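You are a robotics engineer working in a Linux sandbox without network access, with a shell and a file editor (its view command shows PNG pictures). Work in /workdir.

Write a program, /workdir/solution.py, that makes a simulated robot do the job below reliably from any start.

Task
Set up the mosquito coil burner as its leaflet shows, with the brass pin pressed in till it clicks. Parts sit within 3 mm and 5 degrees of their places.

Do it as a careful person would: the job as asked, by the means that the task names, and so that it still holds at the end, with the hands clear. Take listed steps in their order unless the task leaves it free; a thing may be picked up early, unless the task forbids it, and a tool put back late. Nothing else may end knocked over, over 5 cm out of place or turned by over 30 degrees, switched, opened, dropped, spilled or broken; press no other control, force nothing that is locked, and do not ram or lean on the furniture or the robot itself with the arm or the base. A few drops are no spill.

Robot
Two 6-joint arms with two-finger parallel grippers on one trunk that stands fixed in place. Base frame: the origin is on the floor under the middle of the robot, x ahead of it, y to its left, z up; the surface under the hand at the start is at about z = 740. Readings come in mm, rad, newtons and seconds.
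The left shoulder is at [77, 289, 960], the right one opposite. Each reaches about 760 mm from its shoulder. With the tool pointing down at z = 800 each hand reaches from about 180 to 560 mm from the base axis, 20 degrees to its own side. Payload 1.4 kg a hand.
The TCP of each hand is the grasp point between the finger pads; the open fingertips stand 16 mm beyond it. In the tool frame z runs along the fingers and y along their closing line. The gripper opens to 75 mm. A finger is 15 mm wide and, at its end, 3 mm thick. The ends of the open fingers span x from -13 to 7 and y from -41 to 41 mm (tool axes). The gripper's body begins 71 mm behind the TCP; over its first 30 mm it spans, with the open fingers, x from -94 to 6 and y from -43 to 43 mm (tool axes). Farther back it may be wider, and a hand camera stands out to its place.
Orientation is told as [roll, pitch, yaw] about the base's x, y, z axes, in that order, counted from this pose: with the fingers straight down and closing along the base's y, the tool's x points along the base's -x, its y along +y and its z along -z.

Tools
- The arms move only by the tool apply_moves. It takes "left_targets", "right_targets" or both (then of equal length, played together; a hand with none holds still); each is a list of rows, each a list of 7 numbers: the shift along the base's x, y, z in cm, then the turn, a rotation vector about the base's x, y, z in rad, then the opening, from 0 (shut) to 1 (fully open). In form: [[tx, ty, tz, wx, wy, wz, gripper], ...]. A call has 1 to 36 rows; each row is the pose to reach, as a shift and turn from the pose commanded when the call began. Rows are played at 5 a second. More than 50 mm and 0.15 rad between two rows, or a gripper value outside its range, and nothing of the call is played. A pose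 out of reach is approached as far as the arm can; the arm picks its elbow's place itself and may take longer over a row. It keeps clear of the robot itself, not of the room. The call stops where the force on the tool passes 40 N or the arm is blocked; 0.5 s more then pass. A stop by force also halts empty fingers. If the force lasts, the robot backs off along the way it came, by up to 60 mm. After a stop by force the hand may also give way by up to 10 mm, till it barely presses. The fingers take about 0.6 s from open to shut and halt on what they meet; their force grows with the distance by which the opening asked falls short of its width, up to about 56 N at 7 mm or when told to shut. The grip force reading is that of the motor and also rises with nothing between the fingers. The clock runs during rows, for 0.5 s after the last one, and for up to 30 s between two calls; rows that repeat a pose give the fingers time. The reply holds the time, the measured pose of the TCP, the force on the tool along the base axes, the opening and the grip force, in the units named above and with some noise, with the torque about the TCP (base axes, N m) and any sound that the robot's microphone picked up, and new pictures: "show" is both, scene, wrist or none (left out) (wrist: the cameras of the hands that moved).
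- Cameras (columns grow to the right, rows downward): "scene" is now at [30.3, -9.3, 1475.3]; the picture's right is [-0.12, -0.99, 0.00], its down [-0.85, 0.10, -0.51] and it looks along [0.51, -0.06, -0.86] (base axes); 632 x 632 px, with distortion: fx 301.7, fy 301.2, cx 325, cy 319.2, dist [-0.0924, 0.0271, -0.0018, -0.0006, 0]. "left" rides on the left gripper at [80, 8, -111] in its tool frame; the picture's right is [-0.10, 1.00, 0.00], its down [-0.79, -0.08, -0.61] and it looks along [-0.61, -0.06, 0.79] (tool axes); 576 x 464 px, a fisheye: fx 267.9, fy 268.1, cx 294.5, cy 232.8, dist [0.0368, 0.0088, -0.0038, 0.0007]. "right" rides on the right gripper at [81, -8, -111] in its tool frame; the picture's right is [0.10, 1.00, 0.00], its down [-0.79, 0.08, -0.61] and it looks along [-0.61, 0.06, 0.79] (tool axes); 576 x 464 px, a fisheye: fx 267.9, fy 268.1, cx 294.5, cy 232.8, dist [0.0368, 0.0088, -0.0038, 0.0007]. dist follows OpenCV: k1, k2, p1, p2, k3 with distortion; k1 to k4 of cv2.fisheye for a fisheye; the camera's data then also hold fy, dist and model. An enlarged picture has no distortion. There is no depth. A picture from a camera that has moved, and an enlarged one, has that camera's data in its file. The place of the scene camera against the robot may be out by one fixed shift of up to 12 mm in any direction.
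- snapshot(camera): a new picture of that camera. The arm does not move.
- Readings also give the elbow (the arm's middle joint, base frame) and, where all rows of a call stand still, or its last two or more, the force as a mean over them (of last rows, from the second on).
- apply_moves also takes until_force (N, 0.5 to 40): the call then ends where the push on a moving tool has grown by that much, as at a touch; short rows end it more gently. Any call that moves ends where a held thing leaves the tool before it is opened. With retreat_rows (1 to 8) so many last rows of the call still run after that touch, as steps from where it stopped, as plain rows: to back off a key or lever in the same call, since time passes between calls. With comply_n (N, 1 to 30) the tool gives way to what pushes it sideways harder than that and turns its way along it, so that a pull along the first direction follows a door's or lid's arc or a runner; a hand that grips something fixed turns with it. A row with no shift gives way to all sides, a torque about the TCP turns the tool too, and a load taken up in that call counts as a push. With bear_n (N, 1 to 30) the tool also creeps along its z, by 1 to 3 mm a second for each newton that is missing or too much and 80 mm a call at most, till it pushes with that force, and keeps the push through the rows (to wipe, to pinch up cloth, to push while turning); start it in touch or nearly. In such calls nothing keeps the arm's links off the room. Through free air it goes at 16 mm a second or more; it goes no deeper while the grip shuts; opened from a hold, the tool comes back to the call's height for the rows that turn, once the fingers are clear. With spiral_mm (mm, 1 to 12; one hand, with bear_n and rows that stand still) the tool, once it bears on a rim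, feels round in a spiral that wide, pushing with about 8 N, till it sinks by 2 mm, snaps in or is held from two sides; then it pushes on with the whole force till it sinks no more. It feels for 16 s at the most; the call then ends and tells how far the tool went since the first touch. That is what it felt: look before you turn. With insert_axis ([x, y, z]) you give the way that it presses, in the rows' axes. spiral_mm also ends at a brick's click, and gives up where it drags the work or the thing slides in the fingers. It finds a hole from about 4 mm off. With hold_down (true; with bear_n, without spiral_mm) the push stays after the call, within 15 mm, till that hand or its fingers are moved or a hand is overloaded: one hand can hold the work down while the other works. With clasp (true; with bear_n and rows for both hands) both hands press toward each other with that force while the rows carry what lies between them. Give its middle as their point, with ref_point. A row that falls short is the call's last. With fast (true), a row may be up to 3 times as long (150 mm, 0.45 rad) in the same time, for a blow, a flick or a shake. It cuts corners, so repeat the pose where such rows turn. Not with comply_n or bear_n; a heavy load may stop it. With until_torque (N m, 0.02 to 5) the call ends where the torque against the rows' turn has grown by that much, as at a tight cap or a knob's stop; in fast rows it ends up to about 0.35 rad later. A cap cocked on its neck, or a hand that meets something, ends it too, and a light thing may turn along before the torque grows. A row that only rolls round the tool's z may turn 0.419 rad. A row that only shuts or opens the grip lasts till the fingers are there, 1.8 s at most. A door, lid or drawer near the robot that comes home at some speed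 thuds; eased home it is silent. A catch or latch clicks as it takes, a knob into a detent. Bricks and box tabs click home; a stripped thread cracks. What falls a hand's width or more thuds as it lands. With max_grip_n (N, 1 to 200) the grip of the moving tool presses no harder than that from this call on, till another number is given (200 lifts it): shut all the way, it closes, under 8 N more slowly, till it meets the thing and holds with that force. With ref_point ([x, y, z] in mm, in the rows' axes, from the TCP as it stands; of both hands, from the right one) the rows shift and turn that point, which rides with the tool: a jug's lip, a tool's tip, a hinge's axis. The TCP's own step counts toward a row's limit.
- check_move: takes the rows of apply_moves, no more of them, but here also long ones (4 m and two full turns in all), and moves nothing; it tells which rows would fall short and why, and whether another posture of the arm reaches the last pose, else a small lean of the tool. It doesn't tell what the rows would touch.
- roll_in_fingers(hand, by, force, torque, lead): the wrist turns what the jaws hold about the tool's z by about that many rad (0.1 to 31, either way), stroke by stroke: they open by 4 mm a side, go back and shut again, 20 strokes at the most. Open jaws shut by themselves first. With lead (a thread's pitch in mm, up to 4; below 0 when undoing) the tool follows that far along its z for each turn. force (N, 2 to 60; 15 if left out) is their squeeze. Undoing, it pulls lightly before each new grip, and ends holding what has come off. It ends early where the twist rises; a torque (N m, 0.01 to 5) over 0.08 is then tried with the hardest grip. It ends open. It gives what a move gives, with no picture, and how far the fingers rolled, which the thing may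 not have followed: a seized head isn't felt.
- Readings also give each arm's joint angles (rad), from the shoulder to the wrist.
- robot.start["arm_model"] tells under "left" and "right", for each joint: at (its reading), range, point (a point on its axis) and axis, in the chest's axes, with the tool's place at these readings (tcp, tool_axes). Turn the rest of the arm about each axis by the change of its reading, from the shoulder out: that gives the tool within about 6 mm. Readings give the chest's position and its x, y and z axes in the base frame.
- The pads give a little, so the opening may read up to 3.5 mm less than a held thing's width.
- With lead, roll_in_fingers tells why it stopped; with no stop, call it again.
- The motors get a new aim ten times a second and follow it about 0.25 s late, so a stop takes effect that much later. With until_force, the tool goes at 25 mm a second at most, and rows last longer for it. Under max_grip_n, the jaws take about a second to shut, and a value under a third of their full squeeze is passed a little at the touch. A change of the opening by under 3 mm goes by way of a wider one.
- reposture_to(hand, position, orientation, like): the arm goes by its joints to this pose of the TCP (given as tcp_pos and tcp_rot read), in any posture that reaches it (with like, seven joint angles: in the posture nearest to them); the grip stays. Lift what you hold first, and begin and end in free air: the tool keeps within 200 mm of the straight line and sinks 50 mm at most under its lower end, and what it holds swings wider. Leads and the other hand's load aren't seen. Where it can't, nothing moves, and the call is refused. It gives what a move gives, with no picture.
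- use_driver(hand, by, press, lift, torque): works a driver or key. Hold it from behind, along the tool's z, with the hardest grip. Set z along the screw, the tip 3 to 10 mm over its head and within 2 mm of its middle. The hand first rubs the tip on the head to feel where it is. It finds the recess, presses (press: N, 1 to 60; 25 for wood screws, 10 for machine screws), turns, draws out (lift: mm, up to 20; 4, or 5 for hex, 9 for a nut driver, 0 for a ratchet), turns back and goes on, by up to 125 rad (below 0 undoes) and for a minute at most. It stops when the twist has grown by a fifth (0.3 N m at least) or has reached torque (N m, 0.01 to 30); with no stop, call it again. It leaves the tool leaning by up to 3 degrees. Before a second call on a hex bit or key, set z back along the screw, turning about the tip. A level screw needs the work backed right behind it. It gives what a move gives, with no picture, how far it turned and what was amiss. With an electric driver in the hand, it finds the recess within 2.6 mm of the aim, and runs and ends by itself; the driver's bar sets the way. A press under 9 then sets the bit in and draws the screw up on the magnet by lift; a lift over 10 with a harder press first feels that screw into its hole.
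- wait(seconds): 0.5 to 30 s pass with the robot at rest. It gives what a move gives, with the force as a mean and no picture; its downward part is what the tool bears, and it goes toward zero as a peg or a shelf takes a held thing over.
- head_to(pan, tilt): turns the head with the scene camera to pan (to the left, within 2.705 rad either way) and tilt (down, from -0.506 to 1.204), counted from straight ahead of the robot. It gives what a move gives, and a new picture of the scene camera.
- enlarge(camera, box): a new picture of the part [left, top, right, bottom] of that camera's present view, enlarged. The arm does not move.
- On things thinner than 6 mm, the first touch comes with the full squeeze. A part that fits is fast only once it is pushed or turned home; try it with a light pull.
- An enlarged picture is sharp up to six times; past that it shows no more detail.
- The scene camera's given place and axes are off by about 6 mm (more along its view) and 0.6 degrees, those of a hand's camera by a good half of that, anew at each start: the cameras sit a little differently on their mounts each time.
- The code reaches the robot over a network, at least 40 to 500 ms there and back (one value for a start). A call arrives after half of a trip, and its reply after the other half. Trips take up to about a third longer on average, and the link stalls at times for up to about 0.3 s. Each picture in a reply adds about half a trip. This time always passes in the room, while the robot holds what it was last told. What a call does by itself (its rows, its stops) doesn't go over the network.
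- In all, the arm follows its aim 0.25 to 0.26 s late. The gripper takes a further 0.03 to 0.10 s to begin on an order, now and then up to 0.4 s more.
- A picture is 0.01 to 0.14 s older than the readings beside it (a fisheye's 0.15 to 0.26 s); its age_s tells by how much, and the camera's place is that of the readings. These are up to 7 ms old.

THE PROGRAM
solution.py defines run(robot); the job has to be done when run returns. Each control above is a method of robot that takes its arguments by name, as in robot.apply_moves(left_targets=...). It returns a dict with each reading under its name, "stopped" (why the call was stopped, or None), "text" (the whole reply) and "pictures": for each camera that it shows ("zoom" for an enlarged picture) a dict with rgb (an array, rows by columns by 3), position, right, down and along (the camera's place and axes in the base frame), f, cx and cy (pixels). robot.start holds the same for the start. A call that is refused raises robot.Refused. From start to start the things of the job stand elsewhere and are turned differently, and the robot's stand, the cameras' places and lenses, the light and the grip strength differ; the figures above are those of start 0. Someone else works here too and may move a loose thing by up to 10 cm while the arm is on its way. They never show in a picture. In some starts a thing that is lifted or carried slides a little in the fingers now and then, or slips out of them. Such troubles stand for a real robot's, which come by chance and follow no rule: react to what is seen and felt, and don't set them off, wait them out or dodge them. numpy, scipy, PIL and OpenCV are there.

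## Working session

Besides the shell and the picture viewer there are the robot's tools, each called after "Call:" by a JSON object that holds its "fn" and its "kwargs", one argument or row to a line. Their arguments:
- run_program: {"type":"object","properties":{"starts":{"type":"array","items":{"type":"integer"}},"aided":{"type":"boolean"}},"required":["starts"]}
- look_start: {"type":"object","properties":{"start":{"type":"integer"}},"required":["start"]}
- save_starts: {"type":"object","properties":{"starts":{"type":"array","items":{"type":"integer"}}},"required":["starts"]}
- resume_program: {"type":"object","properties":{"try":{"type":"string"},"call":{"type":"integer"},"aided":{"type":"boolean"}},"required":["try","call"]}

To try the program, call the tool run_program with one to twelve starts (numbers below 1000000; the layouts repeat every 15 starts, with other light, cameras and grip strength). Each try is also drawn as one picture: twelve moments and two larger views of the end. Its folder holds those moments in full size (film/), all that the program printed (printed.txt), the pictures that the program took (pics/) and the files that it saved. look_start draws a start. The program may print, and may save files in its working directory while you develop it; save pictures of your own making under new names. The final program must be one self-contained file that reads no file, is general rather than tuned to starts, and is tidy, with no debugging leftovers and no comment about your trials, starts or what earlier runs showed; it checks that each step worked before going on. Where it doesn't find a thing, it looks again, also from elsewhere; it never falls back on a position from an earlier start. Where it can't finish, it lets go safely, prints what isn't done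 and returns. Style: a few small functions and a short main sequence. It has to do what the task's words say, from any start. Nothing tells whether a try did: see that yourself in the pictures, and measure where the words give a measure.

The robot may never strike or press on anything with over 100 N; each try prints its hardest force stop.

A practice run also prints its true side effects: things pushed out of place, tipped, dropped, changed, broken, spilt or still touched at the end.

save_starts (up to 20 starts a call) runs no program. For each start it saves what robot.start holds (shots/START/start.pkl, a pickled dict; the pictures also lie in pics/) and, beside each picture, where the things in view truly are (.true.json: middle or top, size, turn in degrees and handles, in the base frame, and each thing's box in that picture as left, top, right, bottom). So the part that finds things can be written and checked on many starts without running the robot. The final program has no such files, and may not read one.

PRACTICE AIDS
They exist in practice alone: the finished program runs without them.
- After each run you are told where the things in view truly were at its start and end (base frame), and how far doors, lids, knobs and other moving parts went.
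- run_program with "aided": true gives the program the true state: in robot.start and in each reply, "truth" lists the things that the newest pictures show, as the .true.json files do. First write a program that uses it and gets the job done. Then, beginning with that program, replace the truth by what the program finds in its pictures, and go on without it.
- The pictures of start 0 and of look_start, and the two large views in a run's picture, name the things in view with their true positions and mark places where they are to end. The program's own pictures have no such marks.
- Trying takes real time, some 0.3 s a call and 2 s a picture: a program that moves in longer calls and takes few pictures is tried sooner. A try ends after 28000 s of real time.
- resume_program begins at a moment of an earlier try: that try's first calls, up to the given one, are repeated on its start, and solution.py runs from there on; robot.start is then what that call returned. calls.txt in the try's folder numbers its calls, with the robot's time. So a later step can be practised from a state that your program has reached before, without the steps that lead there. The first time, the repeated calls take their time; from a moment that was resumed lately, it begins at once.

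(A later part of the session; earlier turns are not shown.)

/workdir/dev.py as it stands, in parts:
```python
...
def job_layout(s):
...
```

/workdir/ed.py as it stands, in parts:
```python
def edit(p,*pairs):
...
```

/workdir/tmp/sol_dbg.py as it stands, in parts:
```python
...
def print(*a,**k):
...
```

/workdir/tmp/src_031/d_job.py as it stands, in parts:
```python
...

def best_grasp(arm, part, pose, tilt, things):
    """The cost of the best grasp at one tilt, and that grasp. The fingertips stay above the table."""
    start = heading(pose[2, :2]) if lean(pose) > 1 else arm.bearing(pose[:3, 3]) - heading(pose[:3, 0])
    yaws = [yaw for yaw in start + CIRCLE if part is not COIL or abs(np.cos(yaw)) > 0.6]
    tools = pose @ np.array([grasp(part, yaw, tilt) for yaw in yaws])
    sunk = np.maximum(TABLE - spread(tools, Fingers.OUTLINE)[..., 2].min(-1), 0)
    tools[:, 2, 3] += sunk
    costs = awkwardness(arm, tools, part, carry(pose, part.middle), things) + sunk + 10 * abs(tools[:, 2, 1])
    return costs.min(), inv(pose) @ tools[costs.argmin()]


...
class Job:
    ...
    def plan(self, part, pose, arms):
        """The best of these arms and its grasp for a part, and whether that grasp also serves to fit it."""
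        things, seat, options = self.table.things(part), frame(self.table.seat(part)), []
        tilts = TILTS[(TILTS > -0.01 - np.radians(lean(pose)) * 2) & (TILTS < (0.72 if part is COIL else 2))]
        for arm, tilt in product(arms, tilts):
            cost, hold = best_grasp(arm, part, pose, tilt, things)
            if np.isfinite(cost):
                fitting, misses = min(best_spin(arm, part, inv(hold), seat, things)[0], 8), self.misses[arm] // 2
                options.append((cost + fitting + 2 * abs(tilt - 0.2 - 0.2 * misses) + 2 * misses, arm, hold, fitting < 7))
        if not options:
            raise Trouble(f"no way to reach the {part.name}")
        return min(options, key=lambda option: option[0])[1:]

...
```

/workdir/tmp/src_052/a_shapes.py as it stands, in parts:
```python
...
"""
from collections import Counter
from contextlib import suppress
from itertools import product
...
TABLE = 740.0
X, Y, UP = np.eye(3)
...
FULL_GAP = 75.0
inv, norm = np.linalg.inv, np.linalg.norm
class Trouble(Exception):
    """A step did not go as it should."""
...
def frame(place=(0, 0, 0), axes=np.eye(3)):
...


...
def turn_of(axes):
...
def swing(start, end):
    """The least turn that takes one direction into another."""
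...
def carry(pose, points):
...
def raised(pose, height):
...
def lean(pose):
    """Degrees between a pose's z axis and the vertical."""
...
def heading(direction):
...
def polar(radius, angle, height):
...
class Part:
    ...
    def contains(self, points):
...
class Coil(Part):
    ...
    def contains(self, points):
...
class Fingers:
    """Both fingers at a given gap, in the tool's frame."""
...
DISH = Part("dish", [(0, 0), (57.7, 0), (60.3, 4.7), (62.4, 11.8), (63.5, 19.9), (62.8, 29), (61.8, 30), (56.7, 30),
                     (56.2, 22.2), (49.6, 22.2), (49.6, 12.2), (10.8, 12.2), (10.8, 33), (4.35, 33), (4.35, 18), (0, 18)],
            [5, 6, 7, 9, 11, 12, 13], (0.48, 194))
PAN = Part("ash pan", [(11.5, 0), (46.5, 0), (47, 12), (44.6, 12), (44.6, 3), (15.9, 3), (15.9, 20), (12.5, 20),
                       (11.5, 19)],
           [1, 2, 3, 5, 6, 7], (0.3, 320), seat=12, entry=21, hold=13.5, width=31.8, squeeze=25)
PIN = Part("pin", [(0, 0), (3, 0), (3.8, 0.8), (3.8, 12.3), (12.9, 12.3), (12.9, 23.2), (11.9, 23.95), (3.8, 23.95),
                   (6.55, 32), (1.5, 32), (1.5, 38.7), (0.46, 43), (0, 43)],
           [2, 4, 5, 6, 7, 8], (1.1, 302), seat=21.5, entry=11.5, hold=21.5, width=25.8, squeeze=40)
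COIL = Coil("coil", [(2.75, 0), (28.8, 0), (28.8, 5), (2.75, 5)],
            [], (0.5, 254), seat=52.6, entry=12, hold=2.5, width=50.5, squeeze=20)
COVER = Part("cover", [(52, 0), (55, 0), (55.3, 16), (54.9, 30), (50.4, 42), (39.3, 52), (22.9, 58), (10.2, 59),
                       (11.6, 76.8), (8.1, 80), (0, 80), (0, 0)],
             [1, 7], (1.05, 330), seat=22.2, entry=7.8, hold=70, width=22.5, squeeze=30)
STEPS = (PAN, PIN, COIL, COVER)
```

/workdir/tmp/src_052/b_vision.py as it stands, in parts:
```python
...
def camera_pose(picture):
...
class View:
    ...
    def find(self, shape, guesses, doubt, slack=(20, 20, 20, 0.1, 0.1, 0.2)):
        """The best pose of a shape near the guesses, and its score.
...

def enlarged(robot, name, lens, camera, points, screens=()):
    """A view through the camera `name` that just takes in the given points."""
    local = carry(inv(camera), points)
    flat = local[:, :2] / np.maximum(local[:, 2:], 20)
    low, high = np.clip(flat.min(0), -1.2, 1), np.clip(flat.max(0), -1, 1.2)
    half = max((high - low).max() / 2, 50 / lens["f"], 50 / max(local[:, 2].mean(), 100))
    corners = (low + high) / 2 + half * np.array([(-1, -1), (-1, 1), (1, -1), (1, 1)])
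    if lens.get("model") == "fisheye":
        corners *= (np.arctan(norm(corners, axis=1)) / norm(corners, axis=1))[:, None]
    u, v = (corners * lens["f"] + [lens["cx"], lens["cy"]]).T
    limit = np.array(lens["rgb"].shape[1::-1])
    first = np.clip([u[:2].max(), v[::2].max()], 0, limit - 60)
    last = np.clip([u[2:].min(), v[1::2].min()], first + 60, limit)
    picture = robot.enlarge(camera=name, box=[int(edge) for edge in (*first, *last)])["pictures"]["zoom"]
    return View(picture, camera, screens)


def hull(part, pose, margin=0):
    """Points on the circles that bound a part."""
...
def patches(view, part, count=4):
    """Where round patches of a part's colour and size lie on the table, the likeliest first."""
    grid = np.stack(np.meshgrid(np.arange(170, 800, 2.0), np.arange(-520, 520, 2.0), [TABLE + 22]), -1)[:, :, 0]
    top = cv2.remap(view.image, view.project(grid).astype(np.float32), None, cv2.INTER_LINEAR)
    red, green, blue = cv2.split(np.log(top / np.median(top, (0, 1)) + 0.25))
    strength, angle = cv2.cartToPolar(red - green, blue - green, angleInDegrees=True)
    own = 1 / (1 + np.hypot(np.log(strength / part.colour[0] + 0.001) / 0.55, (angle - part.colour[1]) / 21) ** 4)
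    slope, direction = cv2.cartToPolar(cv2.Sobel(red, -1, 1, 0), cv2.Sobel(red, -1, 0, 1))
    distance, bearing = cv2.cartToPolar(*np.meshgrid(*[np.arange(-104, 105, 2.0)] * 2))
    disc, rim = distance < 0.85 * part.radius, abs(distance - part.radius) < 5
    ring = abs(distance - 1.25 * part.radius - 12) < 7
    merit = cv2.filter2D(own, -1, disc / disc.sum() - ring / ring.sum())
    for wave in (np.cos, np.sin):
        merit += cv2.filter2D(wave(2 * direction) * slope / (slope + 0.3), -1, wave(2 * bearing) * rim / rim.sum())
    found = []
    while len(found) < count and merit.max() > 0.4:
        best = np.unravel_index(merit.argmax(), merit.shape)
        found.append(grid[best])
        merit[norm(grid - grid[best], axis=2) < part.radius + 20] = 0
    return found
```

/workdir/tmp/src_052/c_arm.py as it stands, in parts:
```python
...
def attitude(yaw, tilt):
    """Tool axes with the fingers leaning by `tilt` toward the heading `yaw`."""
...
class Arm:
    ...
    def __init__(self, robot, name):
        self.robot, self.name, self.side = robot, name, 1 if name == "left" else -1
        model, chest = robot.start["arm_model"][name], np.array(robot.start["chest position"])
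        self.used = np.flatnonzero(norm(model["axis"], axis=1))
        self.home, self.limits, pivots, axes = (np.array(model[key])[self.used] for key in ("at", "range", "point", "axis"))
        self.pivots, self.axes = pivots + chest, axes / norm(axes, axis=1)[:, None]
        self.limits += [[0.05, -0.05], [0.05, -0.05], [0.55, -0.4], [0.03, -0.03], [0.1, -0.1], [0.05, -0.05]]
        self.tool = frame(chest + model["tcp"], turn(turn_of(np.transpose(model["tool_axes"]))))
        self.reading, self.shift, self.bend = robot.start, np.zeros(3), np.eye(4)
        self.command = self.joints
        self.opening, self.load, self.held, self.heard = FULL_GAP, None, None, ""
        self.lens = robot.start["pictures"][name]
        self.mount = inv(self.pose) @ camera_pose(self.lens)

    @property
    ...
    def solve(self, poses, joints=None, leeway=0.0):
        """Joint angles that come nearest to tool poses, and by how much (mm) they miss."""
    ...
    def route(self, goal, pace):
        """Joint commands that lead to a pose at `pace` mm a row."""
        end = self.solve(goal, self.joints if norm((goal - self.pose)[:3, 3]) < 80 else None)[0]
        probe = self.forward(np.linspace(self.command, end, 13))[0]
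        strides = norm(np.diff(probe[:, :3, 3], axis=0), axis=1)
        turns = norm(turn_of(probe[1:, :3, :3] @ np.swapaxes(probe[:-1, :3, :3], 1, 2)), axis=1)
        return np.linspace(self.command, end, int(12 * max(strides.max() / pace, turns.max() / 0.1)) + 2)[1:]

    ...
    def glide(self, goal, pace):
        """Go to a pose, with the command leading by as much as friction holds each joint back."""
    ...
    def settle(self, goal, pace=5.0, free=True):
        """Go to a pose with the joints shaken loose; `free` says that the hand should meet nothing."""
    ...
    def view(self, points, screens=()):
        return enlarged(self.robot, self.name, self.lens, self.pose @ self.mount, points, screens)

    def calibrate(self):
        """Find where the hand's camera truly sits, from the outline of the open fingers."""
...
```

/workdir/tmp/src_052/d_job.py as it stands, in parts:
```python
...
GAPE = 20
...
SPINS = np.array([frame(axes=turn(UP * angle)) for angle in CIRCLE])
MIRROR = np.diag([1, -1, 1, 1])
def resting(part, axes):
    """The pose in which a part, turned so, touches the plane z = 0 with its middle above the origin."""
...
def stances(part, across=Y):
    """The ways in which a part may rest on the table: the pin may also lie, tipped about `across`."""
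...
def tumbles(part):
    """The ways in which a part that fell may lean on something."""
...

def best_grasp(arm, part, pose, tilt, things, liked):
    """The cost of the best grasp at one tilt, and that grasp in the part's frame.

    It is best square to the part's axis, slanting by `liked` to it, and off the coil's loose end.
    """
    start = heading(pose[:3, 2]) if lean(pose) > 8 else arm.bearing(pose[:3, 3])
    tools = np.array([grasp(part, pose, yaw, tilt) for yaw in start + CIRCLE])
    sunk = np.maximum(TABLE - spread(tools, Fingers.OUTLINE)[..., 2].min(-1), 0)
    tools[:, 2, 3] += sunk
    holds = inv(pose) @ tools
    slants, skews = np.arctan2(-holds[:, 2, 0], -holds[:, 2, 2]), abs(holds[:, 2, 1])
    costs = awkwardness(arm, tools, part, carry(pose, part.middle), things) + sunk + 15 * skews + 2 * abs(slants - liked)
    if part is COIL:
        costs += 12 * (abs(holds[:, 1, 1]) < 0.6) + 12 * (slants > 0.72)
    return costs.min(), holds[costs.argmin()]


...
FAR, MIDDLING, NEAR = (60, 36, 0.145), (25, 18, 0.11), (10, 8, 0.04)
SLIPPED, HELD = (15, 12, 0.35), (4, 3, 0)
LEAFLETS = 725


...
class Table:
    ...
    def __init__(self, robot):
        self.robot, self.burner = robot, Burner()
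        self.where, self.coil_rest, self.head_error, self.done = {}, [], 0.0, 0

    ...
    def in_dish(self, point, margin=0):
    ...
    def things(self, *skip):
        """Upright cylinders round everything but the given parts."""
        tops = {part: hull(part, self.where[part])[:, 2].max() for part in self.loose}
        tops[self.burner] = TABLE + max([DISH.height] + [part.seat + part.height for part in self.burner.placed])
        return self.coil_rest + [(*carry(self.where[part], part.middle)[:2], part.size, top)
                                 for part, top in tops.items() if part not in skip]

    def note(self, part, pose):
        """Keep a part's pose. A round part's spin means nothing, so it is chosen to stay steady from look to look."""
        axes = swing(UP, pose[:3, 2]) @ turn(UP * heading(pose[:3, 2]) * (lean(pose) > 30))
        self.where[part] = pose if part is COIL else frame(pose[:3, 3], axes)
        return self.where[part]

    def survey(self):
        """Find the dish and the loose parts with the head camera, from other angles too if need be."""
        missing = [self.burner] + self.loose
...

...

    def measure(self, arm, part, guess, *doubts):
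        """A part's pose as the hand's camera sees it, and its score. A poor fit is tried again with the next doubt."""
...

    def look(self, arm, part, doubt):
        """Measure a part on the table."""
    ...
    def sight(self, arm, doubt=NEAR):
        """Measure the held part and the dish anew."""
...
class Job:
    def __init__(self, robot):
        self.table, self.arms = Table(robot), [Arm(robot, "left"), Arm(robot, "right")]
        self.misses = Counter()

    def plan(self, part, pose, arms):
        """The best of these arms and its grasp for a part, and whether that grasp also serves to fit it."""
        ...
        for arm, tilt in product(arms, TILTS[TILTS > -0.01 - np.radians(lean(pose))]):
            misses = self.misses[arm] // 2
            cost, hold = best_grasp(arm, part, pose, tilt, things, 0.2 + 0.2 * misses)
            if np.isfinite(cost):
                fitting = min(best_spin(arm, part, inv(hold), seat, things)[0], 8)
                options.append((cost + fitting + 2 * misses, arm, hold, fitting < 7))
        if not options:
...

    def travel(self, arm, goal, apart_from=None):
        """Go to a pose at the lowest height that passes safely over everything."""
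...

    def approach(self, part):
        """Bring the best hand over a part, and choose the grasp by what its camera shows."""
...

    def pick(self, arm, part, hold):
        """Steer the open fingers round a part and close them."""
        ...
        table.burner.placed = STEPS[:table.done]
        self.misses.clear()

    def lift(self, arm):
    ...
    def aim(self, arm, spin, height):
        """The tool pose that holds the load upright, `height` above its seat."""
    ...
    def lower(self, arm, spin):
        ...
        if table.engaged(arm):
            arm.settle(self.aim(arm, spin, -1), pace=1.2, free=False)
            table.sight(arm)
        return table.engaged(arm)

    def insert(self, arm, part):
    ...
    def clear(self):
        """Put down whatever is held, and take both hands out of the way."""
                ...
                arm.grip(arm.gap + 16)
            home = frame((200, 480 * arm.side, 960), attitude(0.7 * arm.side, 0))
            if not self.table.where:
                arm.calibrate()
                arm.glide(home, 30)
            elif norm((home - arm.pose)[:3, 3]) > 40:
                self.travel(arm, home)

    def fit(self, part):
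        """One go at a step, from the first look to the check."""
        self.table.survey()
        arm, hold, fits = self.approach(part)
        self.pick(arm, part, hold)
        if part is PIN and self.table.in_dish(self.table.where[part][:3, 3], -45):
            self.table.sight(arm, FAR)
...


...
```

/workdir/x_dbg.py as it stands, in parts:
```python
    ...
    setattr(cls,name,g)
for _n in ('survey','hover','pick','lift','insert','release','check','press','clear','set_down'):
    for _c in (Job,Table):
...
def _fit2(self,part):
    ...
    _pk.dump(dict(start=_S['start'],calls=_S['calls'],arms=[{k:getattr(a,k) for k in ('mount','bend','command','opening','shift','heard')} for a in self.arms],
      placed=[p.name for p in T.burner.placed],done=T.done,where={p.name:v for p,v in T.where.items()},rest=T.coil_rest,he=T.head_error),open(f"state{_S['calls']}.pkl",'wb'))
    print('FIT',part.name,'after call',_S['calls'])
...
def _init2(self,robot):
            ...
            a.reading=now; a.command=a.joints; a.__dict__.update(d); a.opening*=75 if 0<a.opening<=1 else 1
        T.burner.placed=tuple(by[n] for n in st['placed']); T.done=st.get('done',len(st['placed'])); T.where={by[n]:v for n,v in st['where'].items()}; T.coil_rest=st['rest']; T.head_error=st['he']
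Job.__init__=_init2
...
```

```bash
cd /workdir; cat > t29.py <<'E'
from dev import *
J=job_layout(3)
pts=np.array([(x,y,750) for x in range(280,641,20) for y in range(-300,421,20)],float)
allp=[]
for s in range(15):
    K=job_layout(s); allp+=[v[:3,3] for v in K.table.where.values()]
print(np.percentile(allp,[0,5,50,95,100],axis=0))
for x,y,z,yaw,tilt in product((300,340,380,420),(150,220),(960,1000),(0,.35),(0,.1)):
    out=[];cov=[]
    for A in J.arms:
        P=frame((x,y*A.side,z),attitude(-yaw*A.side,tilt)); q,m=A.solve(P); mar=np.minimum(q-A.limits[:,0],A.limits[:,1]-q).min()
        C=P@A.mount; l=carry(inv(C),pts); f=l[:,:2]/l[:,2:]
        vis=(abs(f[:,0])<1.1)&(abs(f[:,1])<.95)&(l[:,2]>0)
        st=carry(inv(P),pts); eye=A.mount[:3,3]; d=st-eye; d/=norm(d,axis=1)[:,None]
        hid=Fingers(75).contains(eye+np.arange(60,200,2.)[:,None,None]*d).any(0)
        cov.append(vis&~hid); out.append((round(float(m),1),round(float(mar),2),round((vis&~hid).mean(),2)))
    if max(o[0] for o in out)<2: print(x,y,z,yaw,tilt,out,'both',(cov[0]|cov[1]).mean().round(2))
E
python3 t29.py
```

```text
[[ 299.  -314.   740. ]
 [ 356.6 -267.2  740. ]
 [ 505.    12.   740. ]
 [ 653.8  256.3  775.5]
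 [ 716.   356.   775.5]]
300 150 960 0 0 [(0.0, 0.25, np.float64(0.75)), (0.0, 0.25, np.float64(0.7))] both 0.97
300 150 960 0 0.1 [(0.0, 0.34, np.float64(0.79)), (0.0, 0.34, np.float64(0.74))] both 0.98
300 150 960 0.35 0 [(0.0, 0.25, np.float64(0.74)), (0.0, 0.25, np.float64(0.67))] both 0.86
300 150 960 0.35 0.1 [(0.0, 0.35, np.float64(0.78)), (0.0, 0.35, np.float64(0.73))] both 0.9
300 150 1000 0 0 [(0.0, 0.09, np.float64(0.81)), (0.0, 0.09, np.float64(0.77))] both 0.98
300 150 1000 0 0.1 [(0.0, 0.18, np.float64(0.85)), (0.0, 0.18, np.float64(0.8))] both 0.99
300 150 1000 0.35 0 [(0.0, 0.09, np.float64(0.78)), (0.0, 0.09, np.float64(0.71))] both 0.89
300 150 1000 0.35 0.1 [(0.0, 0.19, np.float64(0.82)), (0.0, 0.19, np.float64(0.78))] both 0.93
300 220 960 0 0 [(0.0, 0.26, np.float64(0.73)), (0.0, 0.26, np.float64(0.67))] both 0.88
300 220 960 0 0.1 [(0.0, 0.35, np.float64(0.76)), (0.0, 0.35, np.float64(0.69))] both 0.92
300 220 960 0.35 0 [(0.0, 0.26, np.float64(0.7)), (0.0, 0.26, np.float64(0.64))] both 0.86
300 220 960 0.35 0.1 [(0.0, 0.36, np.float64(0.75)), (0.0, 0.36, np.float64(0.69))] both 0.89
300 220 1000 0 0 [(0.0, 0.11, np.float64(0.78)), (0.0, 0.11, np.float64(0.74))] both 0.92
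300 220 1000 0 0.1 [(0.0, 0.19, np.float64(0.82)), (0.0, 0.19, np.float64(0.76))] both 0.95
300 220 1000 0.35 0 [(0.0, 0.11, np.float64(0.74)), (0.0, 0.11, np.float64(0.69))] both 0.89
300 220 1000 0.35 0.1 [(0.0, 0.2, np.float64(0.8)), (0.0, 0.2, np.float64(0.74))] both 0.92
340 150 960 0 0 [(0.0, 0.21, np.float64(0.79)), (0.0, 0.21, np.float64(0.71))] both 0.97
340 150 960 0 0.1 [(0.0, 0.32, np.float64(0.82)), (0.0, 0.32, np.float64(0.73))] both 0.98
340 150 960 0.35 0 [(0.0, 0.21, np.float64(0.77)), (0.0, 0.21, np.float64(0.72))] both 0.88
340 150 960 0.35 0.1 [(0.0, 0.32, np.float64(0.79)), (0.0, 0.32, np.float64(0.76))] both 0.91
340 150 1000 0 0 [(0.0, 0.05, np.float64(0.85)), (0.0, 0.05, np.float64(0.77))] both 0.98
340 150 1000 0 0.1 [(0.0, 0.16, np.float64(0.87)), (0.0, 0.16, np.float64(0.79))] both 0.99
340 150 1000 0.35 0 [(0.0, 0.05, np.float64(0.8)), (0.0, 0.05, np.float64(0.76))] both 0.92
340 150 1000 0.35 0.1 [(0.0, 0.16, np.float64(0.83)), (0.0, 0.16, np.float64(0.81))] both 0.94
340 220 960 0 0 [(0.0, 0.24, np.float64(0.75)), (0.0, 0.24, np.float64(0.66))] both 0.91
340 220 960 0 0.1 [(0.0, 0.34, np.float64(0.77)), (0.0, 0.34, np.float64(0.67))] both 0.94
340 220 960 0.35 0 [(0.0, 0.24, np.float64(0.74)), (0.0, 0.24, np.float64(0.67))] both 0.89
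340 220 960 0.35 0.1 [(0.0, 0.34, np.float64(0.78)), (0.0, 0.34, np.float64(0.73))] both 0.91
340 220 1000 0 0 [(0.0, 0.08, np.float64(0.8)), (0.0, 0.08, np.float64(0.73))] both 0.94
340 220 1000 0 0.1 [(0.0, 0.18, np.float64(0.83)), (0.0, 0.18, np.float64(0.73))] both 0.97
340 220 1000 0.35 0 [(0.0, 0.08, np.float64(0.78)), (0.0, 0.08, np.float64(0.73))] both 0.92
340 220 1000 0.35 0.1 [(0.0, 0.19, np.float64(0.83)), (0.0, 0.19, np.float64(0.79))] both 0.93
380 150 960 0 0 [(0.0, 0.15, np.float64(0.81)), (0.0, 0.15, np.float64(0.7))] both 0.96
380 150 960 0 0.1 [(0.0, 0.27, np.float64(0.8)), (0.0, 0.27, np.float64(0.7))] both 0.93
380 150 960 0.35 0 [(0.0, 0.14, np.float64(0.77)), (0.0, 0.14, np.float64(0.74))] both 0.88
380 150 960 0.35 0.1 [(0.0, 0.28, np.float64(0.78)), (0.0, 0.28, np.float64(0.76))] both 0.89
380 150 1000 0 0 [(0.7, 0.0, np.float64(0.87)), (0.7, 0.0, np.float64(0.77))] both 0.98
380 150 1000 0 0.1 [(0.0, 0.11, np.float64(0.85)), (0.0, 0.11, np.float64(0.76))] both 0.94
380 150 1000 0.35 0 [(1.1, 0.0, np.float64(0.81)), (1.1, 0.0, np.float64(0.79))] both 0.93
380 150 1000 0.35 0.1 [(0.0, 0.11, np.float64(0.82)), (0.0, 0.11, np.float64(0.82))] both 0.94
380 220 960 0 0 [(0.0, 0.19, np.float64(0.75)), (0.0, 0.19, np.float64(0.64))] both 0.93
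380 220 960 0 0.1 [(0.0, 0.31, np.float64(0.74)), (0.0, 0.31, np.float64(0.63))] both 0.92
380 220 960 0.35 0 [(0.0, 0.19, np.float64(0.75)), (0.0, 0.19, np.float64(0.7))] both 0.9
380 220 960 0.35 0.1 [(0.0, 0.31, np.float64(0.78)), (0.0, 0.31, np.float64(0.74))] both 0.9
380 220 1000 0 0 [(0.0, 0.03, np.float64(0.81)), (0.0, 0.03, np.float64(0.7))] both 0.96
380 220 1000 0 0.1 [(0.0, 0.15, np.float64(0.8)), (0.0, 0.15, np.float64(0.69))] both 0.94
380 220 1000 0.35 0 [(0.0, 0.03, np.float64(0.81)), (0.0, 0.03, np.float64(0.76))] both 0.93
380 220 1000 0.35 0.1 [(0.0, 0.15, np.float64(0.83)), (0.0, 0.15, np.float64(0.81))] both 0.92
420 150 960 0 0 [(0.0, 0.05, np.float64(0.76)), (0.0, 0.05, np.float64(0.64))] both 0.88
420 150 960 0 0.1 [(0.0, 0.2, np.float64(0.73)), (0.0, 0.2, np.float64(0.62))] both 0.83
420 150 960 0.35 0 [(0.0, 0.04, np.float64(0.76)), (0.0, 0.04, np.float64(0.74))] both 0.85
420 150 960 0.35 0.1 [(0.0, 0.2, np.float64(0.75)), (0.0, 0.2, np.float64(0.75))] both 0.85
420 150 1000 0 0.1 [(0.0, 0.02, np.float64(0.77)), (0.0, 0.02, np.float64(0.67))] both 0.84
420 150 1000 0.35 0.1 [(0.0, 0.02, np.float64(0.79)), (0.0, 0.02, np.float64(0.81))] both 0.9
420 220 960 0 0 [(0.0, 0.11, np.float64(0.7)), (0.0, 0.11, np.float64(0.58))] both 0.88
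420 220 960 0 0.1 [(0.0, 0.25, np.float64(0.67)), (0.0, 0.25, np.float64(0.55))] both 0.84
420 220 960 0.35 0 [(0.0, 0.11, np.float64(0.75)), (0.0, 0.11, np.float64(0.71))] both 0.87
420 220 960 0.35 0.1 [(0.0, 0.25, np.float64(0.76)), (0.0, 0.25, np.float64(0.73))] both 0.86
420 220 1000 0 0.1 [(0.0, 0.08, np.float64(0.72)), (0.0, 0.08, np.float64(0.61))] both 0.85
420 220 1000 0.35 0.1 [(0.0, 0.08, np.float64(0.81)), (0.0, 0.08, np.float64(0.8))] both 0.87
```

```bash
cd /workdir; python3 - <<'E'
from ed import edit
edit('src/a_shapes.py',("from collections import Counter\n","from collections import defaultdict\n"))
edit('src/b_vision.py',
 ("def enlarged(robot, name, lens, camera, points, screens=()):","def enlarged(robot, name, camera, points, screens=()):"),
 ("    local = carry(inv(camera), points)\n    flat =","    lens, local = robot.start[\"pictures\"][name], carry(inv(camera), points)\n    flat ="),
 ("top / np.median(top, (0, 1)) + 0.25","top / np.median(top[top.any(2)], 0) + 0.25"))
edit('src/c_arm.py',
 ("""        self.lens = robot.start["pictures"][name]
        self.mount = inv(self.pose) @ camera_pose(self.lens)
""","""        self.mount, self.failed = inv(self.pose) @ camera_pose(robot.start["pictures"][name]), []
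        self.parking = frame((200, 480 * self.side, 960), attitude(0.7 * self.side, 0))
        self.lookout = frame((360, 160 * self.side, 990), attitude(0, 0.12))
"""),
 ("""        end = self.solve(goal, self.joints if norm((goal - self.pose)[:3, 3]) < 80 else None)[0]
""","""        step = inv(self.pose) @ goal
        end = self.solve(goal, self.joints if norm(step[:3, 3]) < 80 and norm(turn_of(step[:3, :3])) < 0.8 else None)[0]
"""),
 ("turns.max() / 0.1))","turns.max() / 0.085))"),
 ("enlarged(self.robot, self.name, self.lens, self.pose","enlarged(self.robot, self.name, self.pose"))
edit('src/d_job.py',
 ("def best_grasp(arm, part, pose, tilt, things, liked):","def best_grasp(arm, part, pose, tilt, things):"),
 ("    It is best square to the part's axis, slanting by `liked` to it, and off the coil's loose end.",
  "    It is best square to the part's axis and slanting a little to it, unlike those that failed, and off the coil's end."),
 ("2 * abs(slants - liked)\n","""2 * abs(slants - 0.2)
    for failed in arm.failed:
        costs += 0.5 + 4 * np.exp(-np.square((tools - failed)[:, :3] / [0.6, 0.6, 0.6, 30]).sum((1, 2)))
"""),
 ("LEAFLETS = 725\n","LIKELY, SURE = 0.62, 0.76\nLEAFLETS = 725\n"),
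 ("self.where, self.coil_rest, self.head_error, self.done = {}, [], 0.0, 0","self.where, self.coil_rest, self.height_errors, self.done = {}, [], defaultdict(float), 0"),
 (("    def survey(self):","    def measure("),'''    def survey(self, arms):
        """Find the dish and the loose parts with the head's camera, and with the hands' where it is unsure."""
        scores = dict.fromkeys([self.burner] + self.loose, LIKELY)
        self.scan("scene", camera_pose(self.robot.head_to(pan=0, tilt=1.0)["pictures"]["scene"]), scores)
        for arm in arms:
            if min(scores.values()) < SURE:
                arm.glide(arm.lookout, 30)
                self.scan(arm.name, arm.pose @ arm.mount, scores)
                arm.glide(arm.parking, 30)
        if missing := [part.name for part, score in scores.items() if score == LIKELY]:
            raise Trouble("cannot see the " + ", ".join(missing))

    def scan(self, name, camera, scores):
        """Look through one camera for the parts that are still unsure. The dish shows how high that camera truly is."""
        overview = enlarged(self.robot, name, camera, [(x, y, TABLE) for x, y in product((200, 800), (-470, 490))])
        for part in [part for part in scores if scores[part] < SURE]:
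            error = self.height_errors[name]
            places = [place + UP * error for place in patches(overview, part)]
            places += [carry(self.where[part], part.middle)] if part in self.where else []
            score, pose = self.spot(part, name, raised(camera, error), places)
            if score > scores[part]:
                if part is self.burner:
                    self.height_errors[name] += TABLE - pose[2, 3]
                    pose = raised(pose, TABLE - pose[2, 3])
                scores[part] = score
                self.ground(part, pose, camera[:3, 3] + UP * self.height_errors[name])

    def spot(self, part, name, camera, places):
        """Look closely at each place for the part's shape; the best score and pose."""
        best, spins = (0, None), [*SPINS[::2], *SPINS[::2] @ MIRROR] if part is COIL else SPINS[:1]
        for (ways, play), place in product(((stances(part), 0.02), (tumbles(part), 0.15)), places):
            view = enlarged(self.robot, name, camera, hull(part, frame(place - part.middle), 40))
            for way in ways:
                turns = product(SPINS[::2 if lean(way) > 1 else 32], spins)
                guesses = [frame(place - carry(way, part.middle)) @ outer @ way @ inner for outer, inner in turns]
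                pose, score = view.find(part, guesses, (35, 45 * (part is not PIN), 0), (20, 20, 20, play, play, 0.3))
                best = max(best, (score - play / 4 - 0.15 * (pose[0, 3] > LEAFLETS), pose), key=lambda fit: fit[0])
            if best[0] > SURE + 0.03:
                break
        return best

    def ground(self, part, pose, eye):
        """Note a pose that was seen from afar. Its distance is unsure, so the table's height decides where it can."""
        middle, axes = carry(pose, part.middle), pose[:3, :3]
        for stance in stances(part):
            if abs(lean(pose) - lean(stance)) < 5:
                axes = swing(axes[:, 2], polar(stance[0, 2], heading(axes[:, 2]), stance[2, 2])) @ axes
        height = TABLE + carry(resting(part, axes), part.middle)[2]
        if part in (PIN, COVER) or middle[2] < height + 10:
            height += 20 * (part is not self.burner and self.in_dish(middle))
            middle += (middle - eye) * (height - middle[2]) / (middle - eye)[2]
        elif part is COIL and not self.coil_rest:
            self.coil_rest = [(*carry(pose, X * x)[:2], radius, TABLE + top)
                              for x, radius, top in ((0, 10, 43), (0, 45, 18), (70, 50, 18))]
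        self.note(part, frame(middle, axes) @ frame(-part.middle))

'''),
 ("        self.misses = Counter()\n",""),
 ("""            misses = self.misses[arm] // 2
            cost, hold = best_grasp(arm, part, pose, tilt, things, 0.2 + 0.2 * misses)
""","""            cost, hold = best_grasp(arm, part, pose, tilt, things)
"""),
 ("cost + fitting + 2 * misses","cost + fitting"),
 (("    def approach(self, part):","    def pick("),'''    def approach(self, arm, part, hold, height, doubt):
        """Bring the open hand over a part, and measure the part from there."""
        arm.opening = min(part.width + GAPE + 18 * abs(hold[2, 1]), FULL_GAP)
        self.travel(arm, raised(self.table.where[part] @ hold, height), apart_from=None if doubt is FAR else part)
        self.table.look(arm, part, doubt)

'''),
 ("""        self.misses.clear()
""",'''
    def take(self, part):
        """Get a part into the best hand; tells which that is, and whether its grasp also serves to fit the part."""
        where = self.table.where
        arm, hold, fits = self.plan(part, where[part], self.arms)
        try:
            self.approach(arm, part, hold, 65, FAR)
            arm, hold, fits = self.plan(part, where[part], [arm])
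            self.approach(arm, part, hold, 45, MIDDLING)
            self.pick(arm, part, hold)
        except Trouble:
            arm.failed.append(where[part] @ hold)
            raise
        for hand in self.arms:
            hand.failed.clear()
        return arm, fits
'''),
 ("""            arm.settle(self.aim(arm, spin, -1), pace=1.2, free=False)
            table.sight(arm)
""","""            arm.settle(self.aim(arm, spin, -1), pace=1.2, free=False)
            if arm.load is not PAN:  # the dish's wall may hide the seated pan
                table.sight(arm)
"""),
 (("            home = frame((200, 480","    def fit("),"""            if not self.table.where:
                arm.calibrate()
                arm.glide(arm.parking, 30)
            elif norm((arm.parking - arm.pose)[:3, 3]) > 40:
                self.travel(arm, arm.parking)

"""),
 ("""        self.table.survey()
        arm, hold, fits = self.approach(part)
        self.pick(arm, part, hold)
""","""        self.table.survey(self.arms)
        arm, fits = self.take(part)
"""))
edit('x_dbg.py',("he=T.head_error","he=T.height_errors['scene']"),("T.head_error=st['he']","T.height_errors['scene']=st['he']"),("('survey','hover'","('survey','scan','hover'"))
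edit('x_srv.py',("self.table.survey()","self.table.survey(self.arms)"))
E
grep -h "is not where it was" runs/0[3-5]*/printed.txt | sort | uniq -c; grep -n "self.table.where\b" src/d_job.py | head -20; python3 build.py x_dbg.py; python3 -m pyflakes solution.py 2>/dev/null | head
```

```text
      8 the ash pan is not where it was
     44 the coil is not where it was
      1 the dish is not where it was
      7 the pin is not where it was
288:        self.travel(arm, raised(self.table.where[part] @ hold, height), apart_from=None if doubt is FAR else part)
311:        where = self.table.where
432:            if not self.table.where:
442:        if part is PIN and self.table.in_dish(self.table.where[part][:3, 3], -45):
1080 lines
```

```bash
cd /workdir; python3 - <<'E'
from ed import edit
edit('src/d_job.py',
 (('''        tops = {part: hull(part, self.where''',"    def note("),'''        poses = {part: pose for part, pose in self.where.items() if part not in skip + STEPS[:self.done]}
        tops = {part: hull(part, pose)[:, 2].max() for part, pose in poses.items()}
        tops[self.burner] = TABLE + max([DISH.height] + [part.seat + part.height for part in self.burner.placed])
        return self.coil_rest + [(*carry(pose, part.middle)[:2], part.size, tops[part]) for part, pose in poses.items()]

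'''))
E
for d in runs/0[3-5]*; do if ! grep -q INJECT $d/printed.txt 2>/dev/null; then grep -H "coil is not where\|dish is not where" $d/printed.txt 2>/dev/null; fi; done | sort | uniq -c; python3 build.py x_dbg.py; cp runs/052_start63/state140.pkl tmp/resume.pkl; cat runs/052_start63/printed.txt | head -30
```

```text
      1 runs/031_start43/printed.txt:the dish is not where it was
     10 runs/044_start46/printed.txt:the coil is not where it was
1080 lines
INJECT drop coil 0.67
injected drop
cannot see the coil
cannot see the coil
the coil is not where it was
the coil is not where it was
the coil is not where it was
the coil is not where it was
the coil is not where it was
the coil is not where it was
the coil is not where it was
the coil is not where it was
the coil is not where it was
Not done, still to be fitted: coil, cover.
```

Call:
{"fn": "resume_program", "kwargs": {
  "try": "052_start63",
  "call": 140
}}

```text
start 63: the program ran to its end; ended at 1106 s after 227 calls; force stops 0; side effects: none; picture: runs/053_start63/film.png
truly, at the start (base frame, mm): burner dish middle [384.0, -97.0, 756.0], turned 84.0 degrees; ash pan middle [369.0, 123.0, 750.0], turned 154.0 degrees; mosquito coil middle [524.0, -279.0, 778.0], turned -81.0 degrees; burner cover middle [572.0, -25.0, 780.0], turned -34.0 degrees; coil pin middle [645.0, -182.0, 761.0], turned 25.0 degrees; coil rest middle [490.0, -285.0, 761.0], turned -81.0 degrees; new drag disc middle [470.0, -530.0, 744.0], turned -90.0 degrees; reel spool middle [610.0, -505.0, 765.0], turned -90.0 degrees
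truly, at the end (base frame, mm): burner dish middle [380.0, -97.0, 756.0], turned 81.0 degrees; ash pan middle [380.0, -97.0, 762.0], turned 127.0 degrees; mosquito coil middle [381.0, -97.0, 795.0], turned -40.0 degrees; burner cover middle [379.0, -98.0, 802.0], turned -34.0 degrees; new drag disc middle [470.0, -530.0, 744.0], turned -90.0 degrees; coil rest middle [489.0, -284.0, 761.0], turned -81.0 degrees; reel spool middle [610.0, -505.0, 765.0], turned -90.0 degrees
the coil is not where it was
the right hand has met something
the coil is not where it was
Done: the burner is set up.
```

```bash
cd /workdir; grep -v "^    settle" runs/053_start63/log.txt | cut -c1-170 | awk 'NR<260' | grep -v "coil 0.[0-5]" | head -150
```

```text
clear []
FIT coil after call 140
survey []
scan []
      #1 dish 0.84 at [386.4 -95.7 740. ] lean 0.1 moved [14.4 -1.7 -5.4] 0.6s
      #9 cover 0.85 at [578.8 -22.4 732. ] lean 1.2 moved [ 2.8 -0.4 10.1] 0.4s
    glide [360. 160. 990.] miss [-0.4  0.4  2.2] F [-1.1  0.   0. ] gap 52.3 t 323.2
scan []
    glide [200. 480. 960.] miss [ 2.6 -0.8  3.2] F [-0.6 -1.1  0.2] gap 52.3 t 384.1
    glide [ 360. -160.  990.] miss [-0.2 -1.   0.3] F [ 0.7  0.2 -0.4] gap 16.0 t 388.3
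scan []
      #29 coil 0.66 at [ 450.5 -104.9  749.9] lean 50.3 moved [ 10.4   1.1 -10.5] 11.0s
    glide [ 200. -480.  960.] miss [2.2 1.7 0.7] F [-0.2  0.2  0.1] gap 16.0 t 455.3
  plan right fits True at [ 444. -107.  762.] lean 50 tilt 35 q [0.3  0.95 1.32 0.98 1.46 1.03]
    glide [ 445.7 -111.6  874.4] miss [ 1.1 -2.2  3.1] F [-1.3 -0.1 -0.7] gap 70.6 t 461.9
    glide [ 445.7 -111.6  838.4] miss [ 1.  -1.1  3.9] F [ 0.7  0.5 -0.3] gap 70.6 t 463.3
      #38 coil 0.83 at [ 450.5 -107.5  764.7] lean 50.9 moved [ 6.7 -0.3  2.5] 2.8s
  plan right fits True at [ 444. -107.  762.] lean 51 tilt 41 q [0.33 0.92 1.33 0.95 1.53 1.1 ]
    glide [ 440.  -112.4  878.6] miss [-1.  -1.  -3.8] F [ 2.  -0.3  0.3] gap 70.6 t 468.5
    glide [ 447.7 -108.4  878.6] miss [-0.8 -1.2 -1.8] F [-0.2  0.9 -0.2] gap 70.6 t 469.9
    glide [ 447.7 -108.4  818.6] miss [0.8 0.8 2.6] F [ 0.4  0.5 -0.4] gap 70.6 t 471.5
      #39 coil 0.83 at [ 444.7 -107.1  757.7] lean 50.8 moved [ 0.9  0.  -4.4] 0.6s
pick ['right', 'coil']
      #40 coil 0.85 at [ 447.1 -109.3  755.5] lean 50.3 moved [ 3.3 -2.2 -6.6] 0.2s
      #42 coil 0.89 at [ 456.7 -110.4  757.6] lean 38.0 moved [12.8 -3.3 -4.6] 0.7s
the coil is not where it was
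clear []
    glide [ 430.6 -112.6  874.8] miss [10.2  4.6 -3.5] F [-0.5  0.1  0.1] gap 70.6 t 490.1
    glide [ 200. -480.  960.] miss [-5.6 -1.6  3.3] F [ 0.  -0.2  0.3] gap 70.6 t 494.9
FIT coil after call 177
survey []
scan []
      #45 dish 0.86 at [386.3 -95.7 740.1] lean 0.1 moved [14.3 -1.7 -5.3] 0.3s
      #48 coil 0.67 at [ 453.8 -155.5  736.2] lean 10.2 moved [ 12.3  -7.5 -23.1] 3.5s
      #49 coil 0.62 at [ 486.4 -163.7  684.6] lean 21.2 moved [ 45.4 -15.7 -74.9] 3.5s
      #51 coil 0.77 at [ 460.3 -156.5  737.7] lean 63.6 moved [ 20.2  -8.5 -22.4] 3.5s
      #52 coil 0.77 at [ 460.3 -156.5  737.7] lean 63.6 moved [ 20.5  -8.5 -22.9] 2.5s
      #53 coil 0.62 at [ 463.9 -155.7  734. ] lean 71.5 moved [ 24.2  -7.7 -27.1] 2.2s
      #54 coil 0.67 at [ 438.6 -142.7  769.5] lean 13.7 moved [ -6.  -34.2   8.2] 3.1s
      #55 coil 0.63 at [ 450.9 -150.8  744.2] lean 18.6 moved [  6.8 -42.3 -17.3] 3.2s
      #59 coil 0.63 at [ 445.7 -144.3  765.8] lean 69.9 moved [  2.9 -35.8   2.9] 2.0s
      #60 cover 0.82 at [579.6 -22.5 730.9] lean 1.0 moved [ 3.6 -0.5  9.1] 0.1s
    glide [360. 160. 990.] miss [1.2 1.2 3.3] F [-1.1  0.6  0.3] gap 52.3 t 538.8
scan []
      #62 coil 0.62 at [ 442.3 -147.4  736.2] lean 3.8 moved [  0.3   2.4 -28.2] 0.6s
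    glide [200. 480. 960.] miss [ 2.4 -0.7  3.8] F [1.3 0.  0.7] gap 52.3 t 599.8
    glide [ 360. -160.  990.] miss [-4.1 -0.2  3.1] F [-0.3  0.1 -0.2] gap 70.6 t 603.8
scan []
      #75 coil 0.82 at [ 431.5 -117.5  755.5] lean 4.3 moved [-0.5 -1.5 -4. ] 0.8s
    glide [ 200. -480.  960.] miss [-1.1 -1.1  2.6] F [0.  0.6 0.7] gap 70.6 t 608.9
  plan right fits True at [ 431. -118.  756.] lean 0 tilt 10 q [ 0.45  0.77  1.67  0.42  1.61 -0.02]
    glide [ 429.1 -116.8  868.9] miss [-1.8 -1.6  3.8] F [ 0.6  0.  -0.3] gap 70.6 t 614.8
    glide [ 429.1 -116.8  832.9] miss [-1.8 -1.1  5. ] F [ 0.4  0.  -0.5] gap 70.6 t 616.2
      #76 coil 0.86 at [ 427.1 -135.4  753.5] lean 1.7 moved [ -4.3 -17.7  -2. ] 1.9s
  plan right fits True at [ 431. -118.  756.] lean 0 tilt 10 q [ 0.4   0.72  1.76  0.35  1.57 -0.06]
    glide [431.9 -97.7 872.9] miss [-3.9 -1.9 -1.8] F [ 0.1  0.9 -0.4] gap 70.6 t 620.1
    glide [ 429.1 -116.8  872.9] miss [-4.3 -0.5  0.4] F [ 0.2  0.3 -0.8] gap 70.6 t 621.3
    glide [ 429.1 -116.8  812.9] miss [-1.   0.2  5.3] F [-0.2 -0.3  0.4] gap 70.6 t 622.9
      #77 coil 0.81 at [ 432.9 -121.1  755.8] lean 0.5 moved [ 1.4 -3.4  0.3] 0.4s
pick ['right', 'coil']
      #78 coil 0.80 at [ 431.2 -116.9  755.6] lean 0.3 moved [-0.3  0.8  0.1] 0.1s
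the right hand has met something
clear []
    glide [ 427.1 -118.4  870.6] miss [-1.8 -0.2 -2.8] F [ 1.  -0.3 -0.8] gap 70.6 t 634.2
    glide [ 200. -480.  960.] miss [ 0.5  0.3 -0.2] F [ 0.7  0.2 -0.3] gap 70.6 t 639.0
FIT coil after call 208
survey []
scan []
      #79 dish 0.86 at [386.4 -95.7 740. ] lean 0.1 moved [14.4 -1.7 -5.3] 0.3s
      #81 coil 0.62 at [ 464.5 -155.3  723.5] lean 1.8 moved [ 33.1 -37.5 -32. ] 0.5s
      #82 coil 0.65 at [ 458.7 -153.7  732.1] lean 9.2 moved [ 17.2  -5.7 -27.3] 3.3s
      #83 coil 0.62 at [ 472.2 -158.4  709.5] lean 22.0 moved [ 31.2 -10.4 -50.1] 3.3s
      #85 coil 0.76 at [ 460.2 -156.4  737.9] lean 63.6 moved [ 20.1  -8.4 -22.2] 3.3s
      #86 coil 0.77 at [ 460.1 -156.4  738.1] lean 63.6 moved [ 20.3  -8.4 -22.5] 2.5s
      #87 coil 0.77 at [ 470.3 -160.1  720.2] lean 63.5 moved [ 30.7 -12.1 -40.8] 2.1s
      #88 coil 0.66 at [ 458.9 -153.3  732.6] lean 8.9 moved [ 27.9 -35.6 -23. ] 3.3s
      #91 coil 0.76 at [ 460.6 -156.3  737.3] lean 62.7 moved [ 31.  -38.6 -19.1] 3.3s
      #92 coil 0.77 at [ 461.4 -156.7  736.2] lean 63.4 moved [ 32.1 -39.  -20.6] 2.4s
      #93 coil 0.66 at [ 460.3 -156.4  737.6] lean 74.1 moved [ 31.2 -38.7 -19.7] 2.1s
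      #94 cover 0.85 at [579.1 -22.4 731.6] lean 1.0 moved [ 3.1 -0.4  9.8] 0.1s
    glide [360. 160. 990.] miss [ 0.1 -1.4  3.7] F [-0.6  0.8 -0.2] gap 52.3 t 682.5
scan []
      #96 coil 0.63 at [ 443.2 -147.1  735.1] lean 0.9 moved [  0.9   2.5 -29.2] 0.6s
    glide [200. 480. 960.] miss [ 0.  -1.1  2.2] F [ 0.4  0.1 -0.2] gap 52.3 t 748.4
    glide [ 360. -160.  990.] miss [-0.9  0.5 -0.1] F [-0.6 -0.4 -0.5] gap 70.6 t 752.4
scan []
      #109 coil 0.84 at [ 432.8 -103.1  757.6] lean 2.7 moved [-1.2 -1.1 -1.9] 1.1s
    glide [ 200. -480.  960.] miss [ 1.1 -1.4  0.1] F [0. 0. 0.] gap 70.6 t 757.8
  plan left fits True at [ 433. -103.  758.] lean 0 tilt 30 q [0.84 0.95 1.31 0.33 1.57 0.01]
    glide [430.8 -98.2 881.8] miss [0.6 1.9 4.7] F [-0.3  0.7  0.2] gap 70.2 t 766.5
    glide [430.8 -98.2 833.8] miss [1.8 0.4 6.2] F [ 0.  -0.4 -0.6] gap 70.2 t 767.9
      #111 coil 0.90 at [ 454.5 -152.3  739. ] lean 1.9 moved [ 21.6 -49.1 -18.6] 0.6s
  plan left fits True at [ 447. -154.  758.] lean 0 tilt 25 q [0.88 1.34 0.58 0.73 1.6  0.  ]
    glide [428.5 -98.6 874.2] miss [-1.3  2.2 -7.6] F [-0.2  0.5 -0.2] gap 70.2 t 773.1
    glide [ 445.7 -149.1  874.2] miss [0.7 0.3 1.9] F [ 0.7 -1.5  0.7] gap 70.2 t 774.7
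    glide [ 445.7 -149.1  814.2] miss [ 0.9 -0.   2.9] F [ 0.8 -0.1  0.6] gap 70.2 t 776.3
pick ['left', 'coil']
the coil is not where it was
clear []
    glide [ 443.4 -151.1  879. ] miss [ -0.3   3.4 -10. ] F [ 2.1 -1.8  1.3] gap 70.2 t 791.7
    glide [200. 480. 960.] miss [ 0.9  0.5 -0.1] F [ 1.1 -0.1 -0.5] gap 70.2 t 800.7
FIT coil after call 245
survey []
scan []
      #118 dish 0.86 at [386.3 -95.7 740.1] lean 0.2 moved [12.3 -3.7 -5.2] 0.4s
      #121 coil 0.67 at [ 453.6 -155.5  736.3] lean 9.9 moved [ 12.2  -7.5 -23. ] 4.8s
      #122 coil 0.62 at [ 486.3 -163.7  684.5] lean 21.2 moved [ 45.4 -15.7 -74.9] 4.2s
      #124 coil 0.76 at [ 460.  -156.3  738.1] lean 63.4 moved [ 19.9  -8.3 -22. ] 4.3s
      #125 coil 0.77 at [ 459.9 -156.3  738.3] lean 63.7 moved [ 20.1  -8.3 -22.2] 3.2s
      #126 coil 0.62 at [ 466.3 -156.7  729.6] lean 71.3 moved [ 26.7  -8.7 -31.3] 2.7s
      #127 coil 0.65 at [ 484.1 -163.1  688.1] lean 8.0 moved [ 37.7  -9.5 -69.5] 4.4s
      #128 coil 0.63 at [ 487.3 -163.8  683.2] lean 21.1 moved [ 41.3 -10.3 -74.6] 4.2s
      #130 coil 0.66 at [ 462.2 -159.1  724.3] lean 51.6 moved [ 17.1  -5.5 -34.1] 4.4s
      #131 coil 0.77 at [ 460.8 -156.5  737.1] lean 63.6 moved [ 16.   -3.  -21.7] 3.2s
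      #132 coil 0.65 at [ 452.7 -153.7  754.8] lean 71.7 moved [ 8.2 -0.2 -4.6] 2.7s
      #133 cover 0.86 at [579.4 -22.4 731.1] lean 1.0 moved [-2.6 -0.4  9.4] 0.2s
    glide [360. 160. 990.] miss [1.6 1.4 1.1] F [ 0.2  0.8 -0.7] gap 70.2 t 854.0
scan []
      #134 coil 0.62 at [ 439.6 -144.4  746.2] lean 0.7 moved [ -2.6   5.2 -18.2] 0.8s
    glide [200. 480. 960.] miss [ 1.3 -0.5  0.6] F [ 0.9 -0.2 -1.1] gap 70.2 t 889.4
    glide [ 360. -160.  990.] miss [-1.4  0.2  0.6] F [0.7 0.8 1.1] gap 70.6 t 893.4
scan []
      #141 coil 0.84 at [ 432.8 -102.8  757.3] lean 2.7 moved [-1.2 -0.8 -2.2] 1.1s
    glide [ 200. -480.  960.] miss [ 0.7 -1.3 -0.1] F [ 0.5 -0.4  0.8] gap 70.6 t 898.9
  plan right fits True at [ 433. -103.  757.] lean 0 tilt 15 q [0.44 0.71 1.76 0.4  1.84 0.7 ]
    glide [ 430.9 -100.3  870.4] miss [-0.5  1.8  1.8] F [ 1.3  0.2 -0.7] gap 70.6 t 905.0
    glide [ 430.9 -100.3  834.4] miss [-0.1  0.6  2.8] F [-0.4 -0.2  0.9] gap 70.6 t 906.4
      #142 coil 0.62 at [434.2 -96.7 755.6] lean 7.0 moved [ 1.5  6.2 -1.6] 2.3s
  plan right fits True at [ 433. -103.  757.] lean 0 tilt 15 q [0.39 0.66 1.86 0.28 1.73 0.68]
    glide [430.9 -96.  874.4] miss [-1.5 -0.7 -4.3] F [-0.4 -0.7 -0.2] gap 70.6 t 911.4
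    glide [ 430.9 -100.3  874.4] miss [-0.6 -0.2 -2.7] F [ 1.4  0.4 -0.2] gap 70.6 t 912.8
    glide [ 430.9 -100.3  814.4] miss [-1.1  0.3  0.4] F [-0.7 -0.3  1. ] gap 70.6 t 914.4
      #144 coil 0.60 at [ 434.2 -103.8  756.4] lean 1.3 moved [ 1.4 -0.9 -0.8] 0.5s
      #145 coil 0.64 at [ 432.8 -103.5  758. ] lean 1.4 moved [ 0.  -0.6  0.8] 0.5s
pick ['right', 'coil']
      #146 coil 0.63 at [ 434.3 -104.9  756.8] lean 1.0 moved [ 1.5 -2.  -0.4] 0.3s
      #147 coil 0.62 at [ 435.4 -105.1  755.6] lean 1.1 moved [ 2.6 -2.2 -1.6] 0.6s
      #150 coil 0.69 at [ 434.2 -105.4  756.5] lean 2.5 moved [ 1.4 -2.5 -0.8] 0.2s
      #151 coil 0.63 at [ 431.6 -102.5  757.4] lean 0.6 moved [-1.2  0.4  0.2] 0.2s
      #154 coil 0.61 at [ 432.1 -102.2  757.2] lean 0.6 moved [-0.7  0.7 -0. ] 0.8s
      #155 coil 0.60 at [ 432.8 -101.2  756.4] lean 1.0 moved [ 0.   1.7 -0.8] 0.1s
    grip (0, 20) force 16.8 F [0.9 0.  3.5] gap 50.3 t 947.5
lift ['right']
      #157 coil 0.74 at [ 428.8 -108.2  763.5] lean 1.5 moved [ 3.6  3.3 -1.5] 0.2s
insert ['right', 'coil']
hover ['right', 'coil']
    glide [ 426.  -107.5  853.6] miss [-4.8 -1.  -3. ] F [-1.2 -0.5  0.1] gap 50.3 t 955.2
    glide [383.4 -97.4 853.6] miss [-3.6 -0.2 -2.8] F [ 0.4 -0.2 -0.6] gap 50.3 t 958.2
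    glide [383.4 -97.4 852.6] miss [-2.6  0.4 -2. ] F [0.3 0.2 0.6] gap 50.3 t 959.4
      #158 coil 0.88 at [382.9 -95.7 833.3] lean 0.9 moved [-0.7 -0.3  0.8] 0.1s
```

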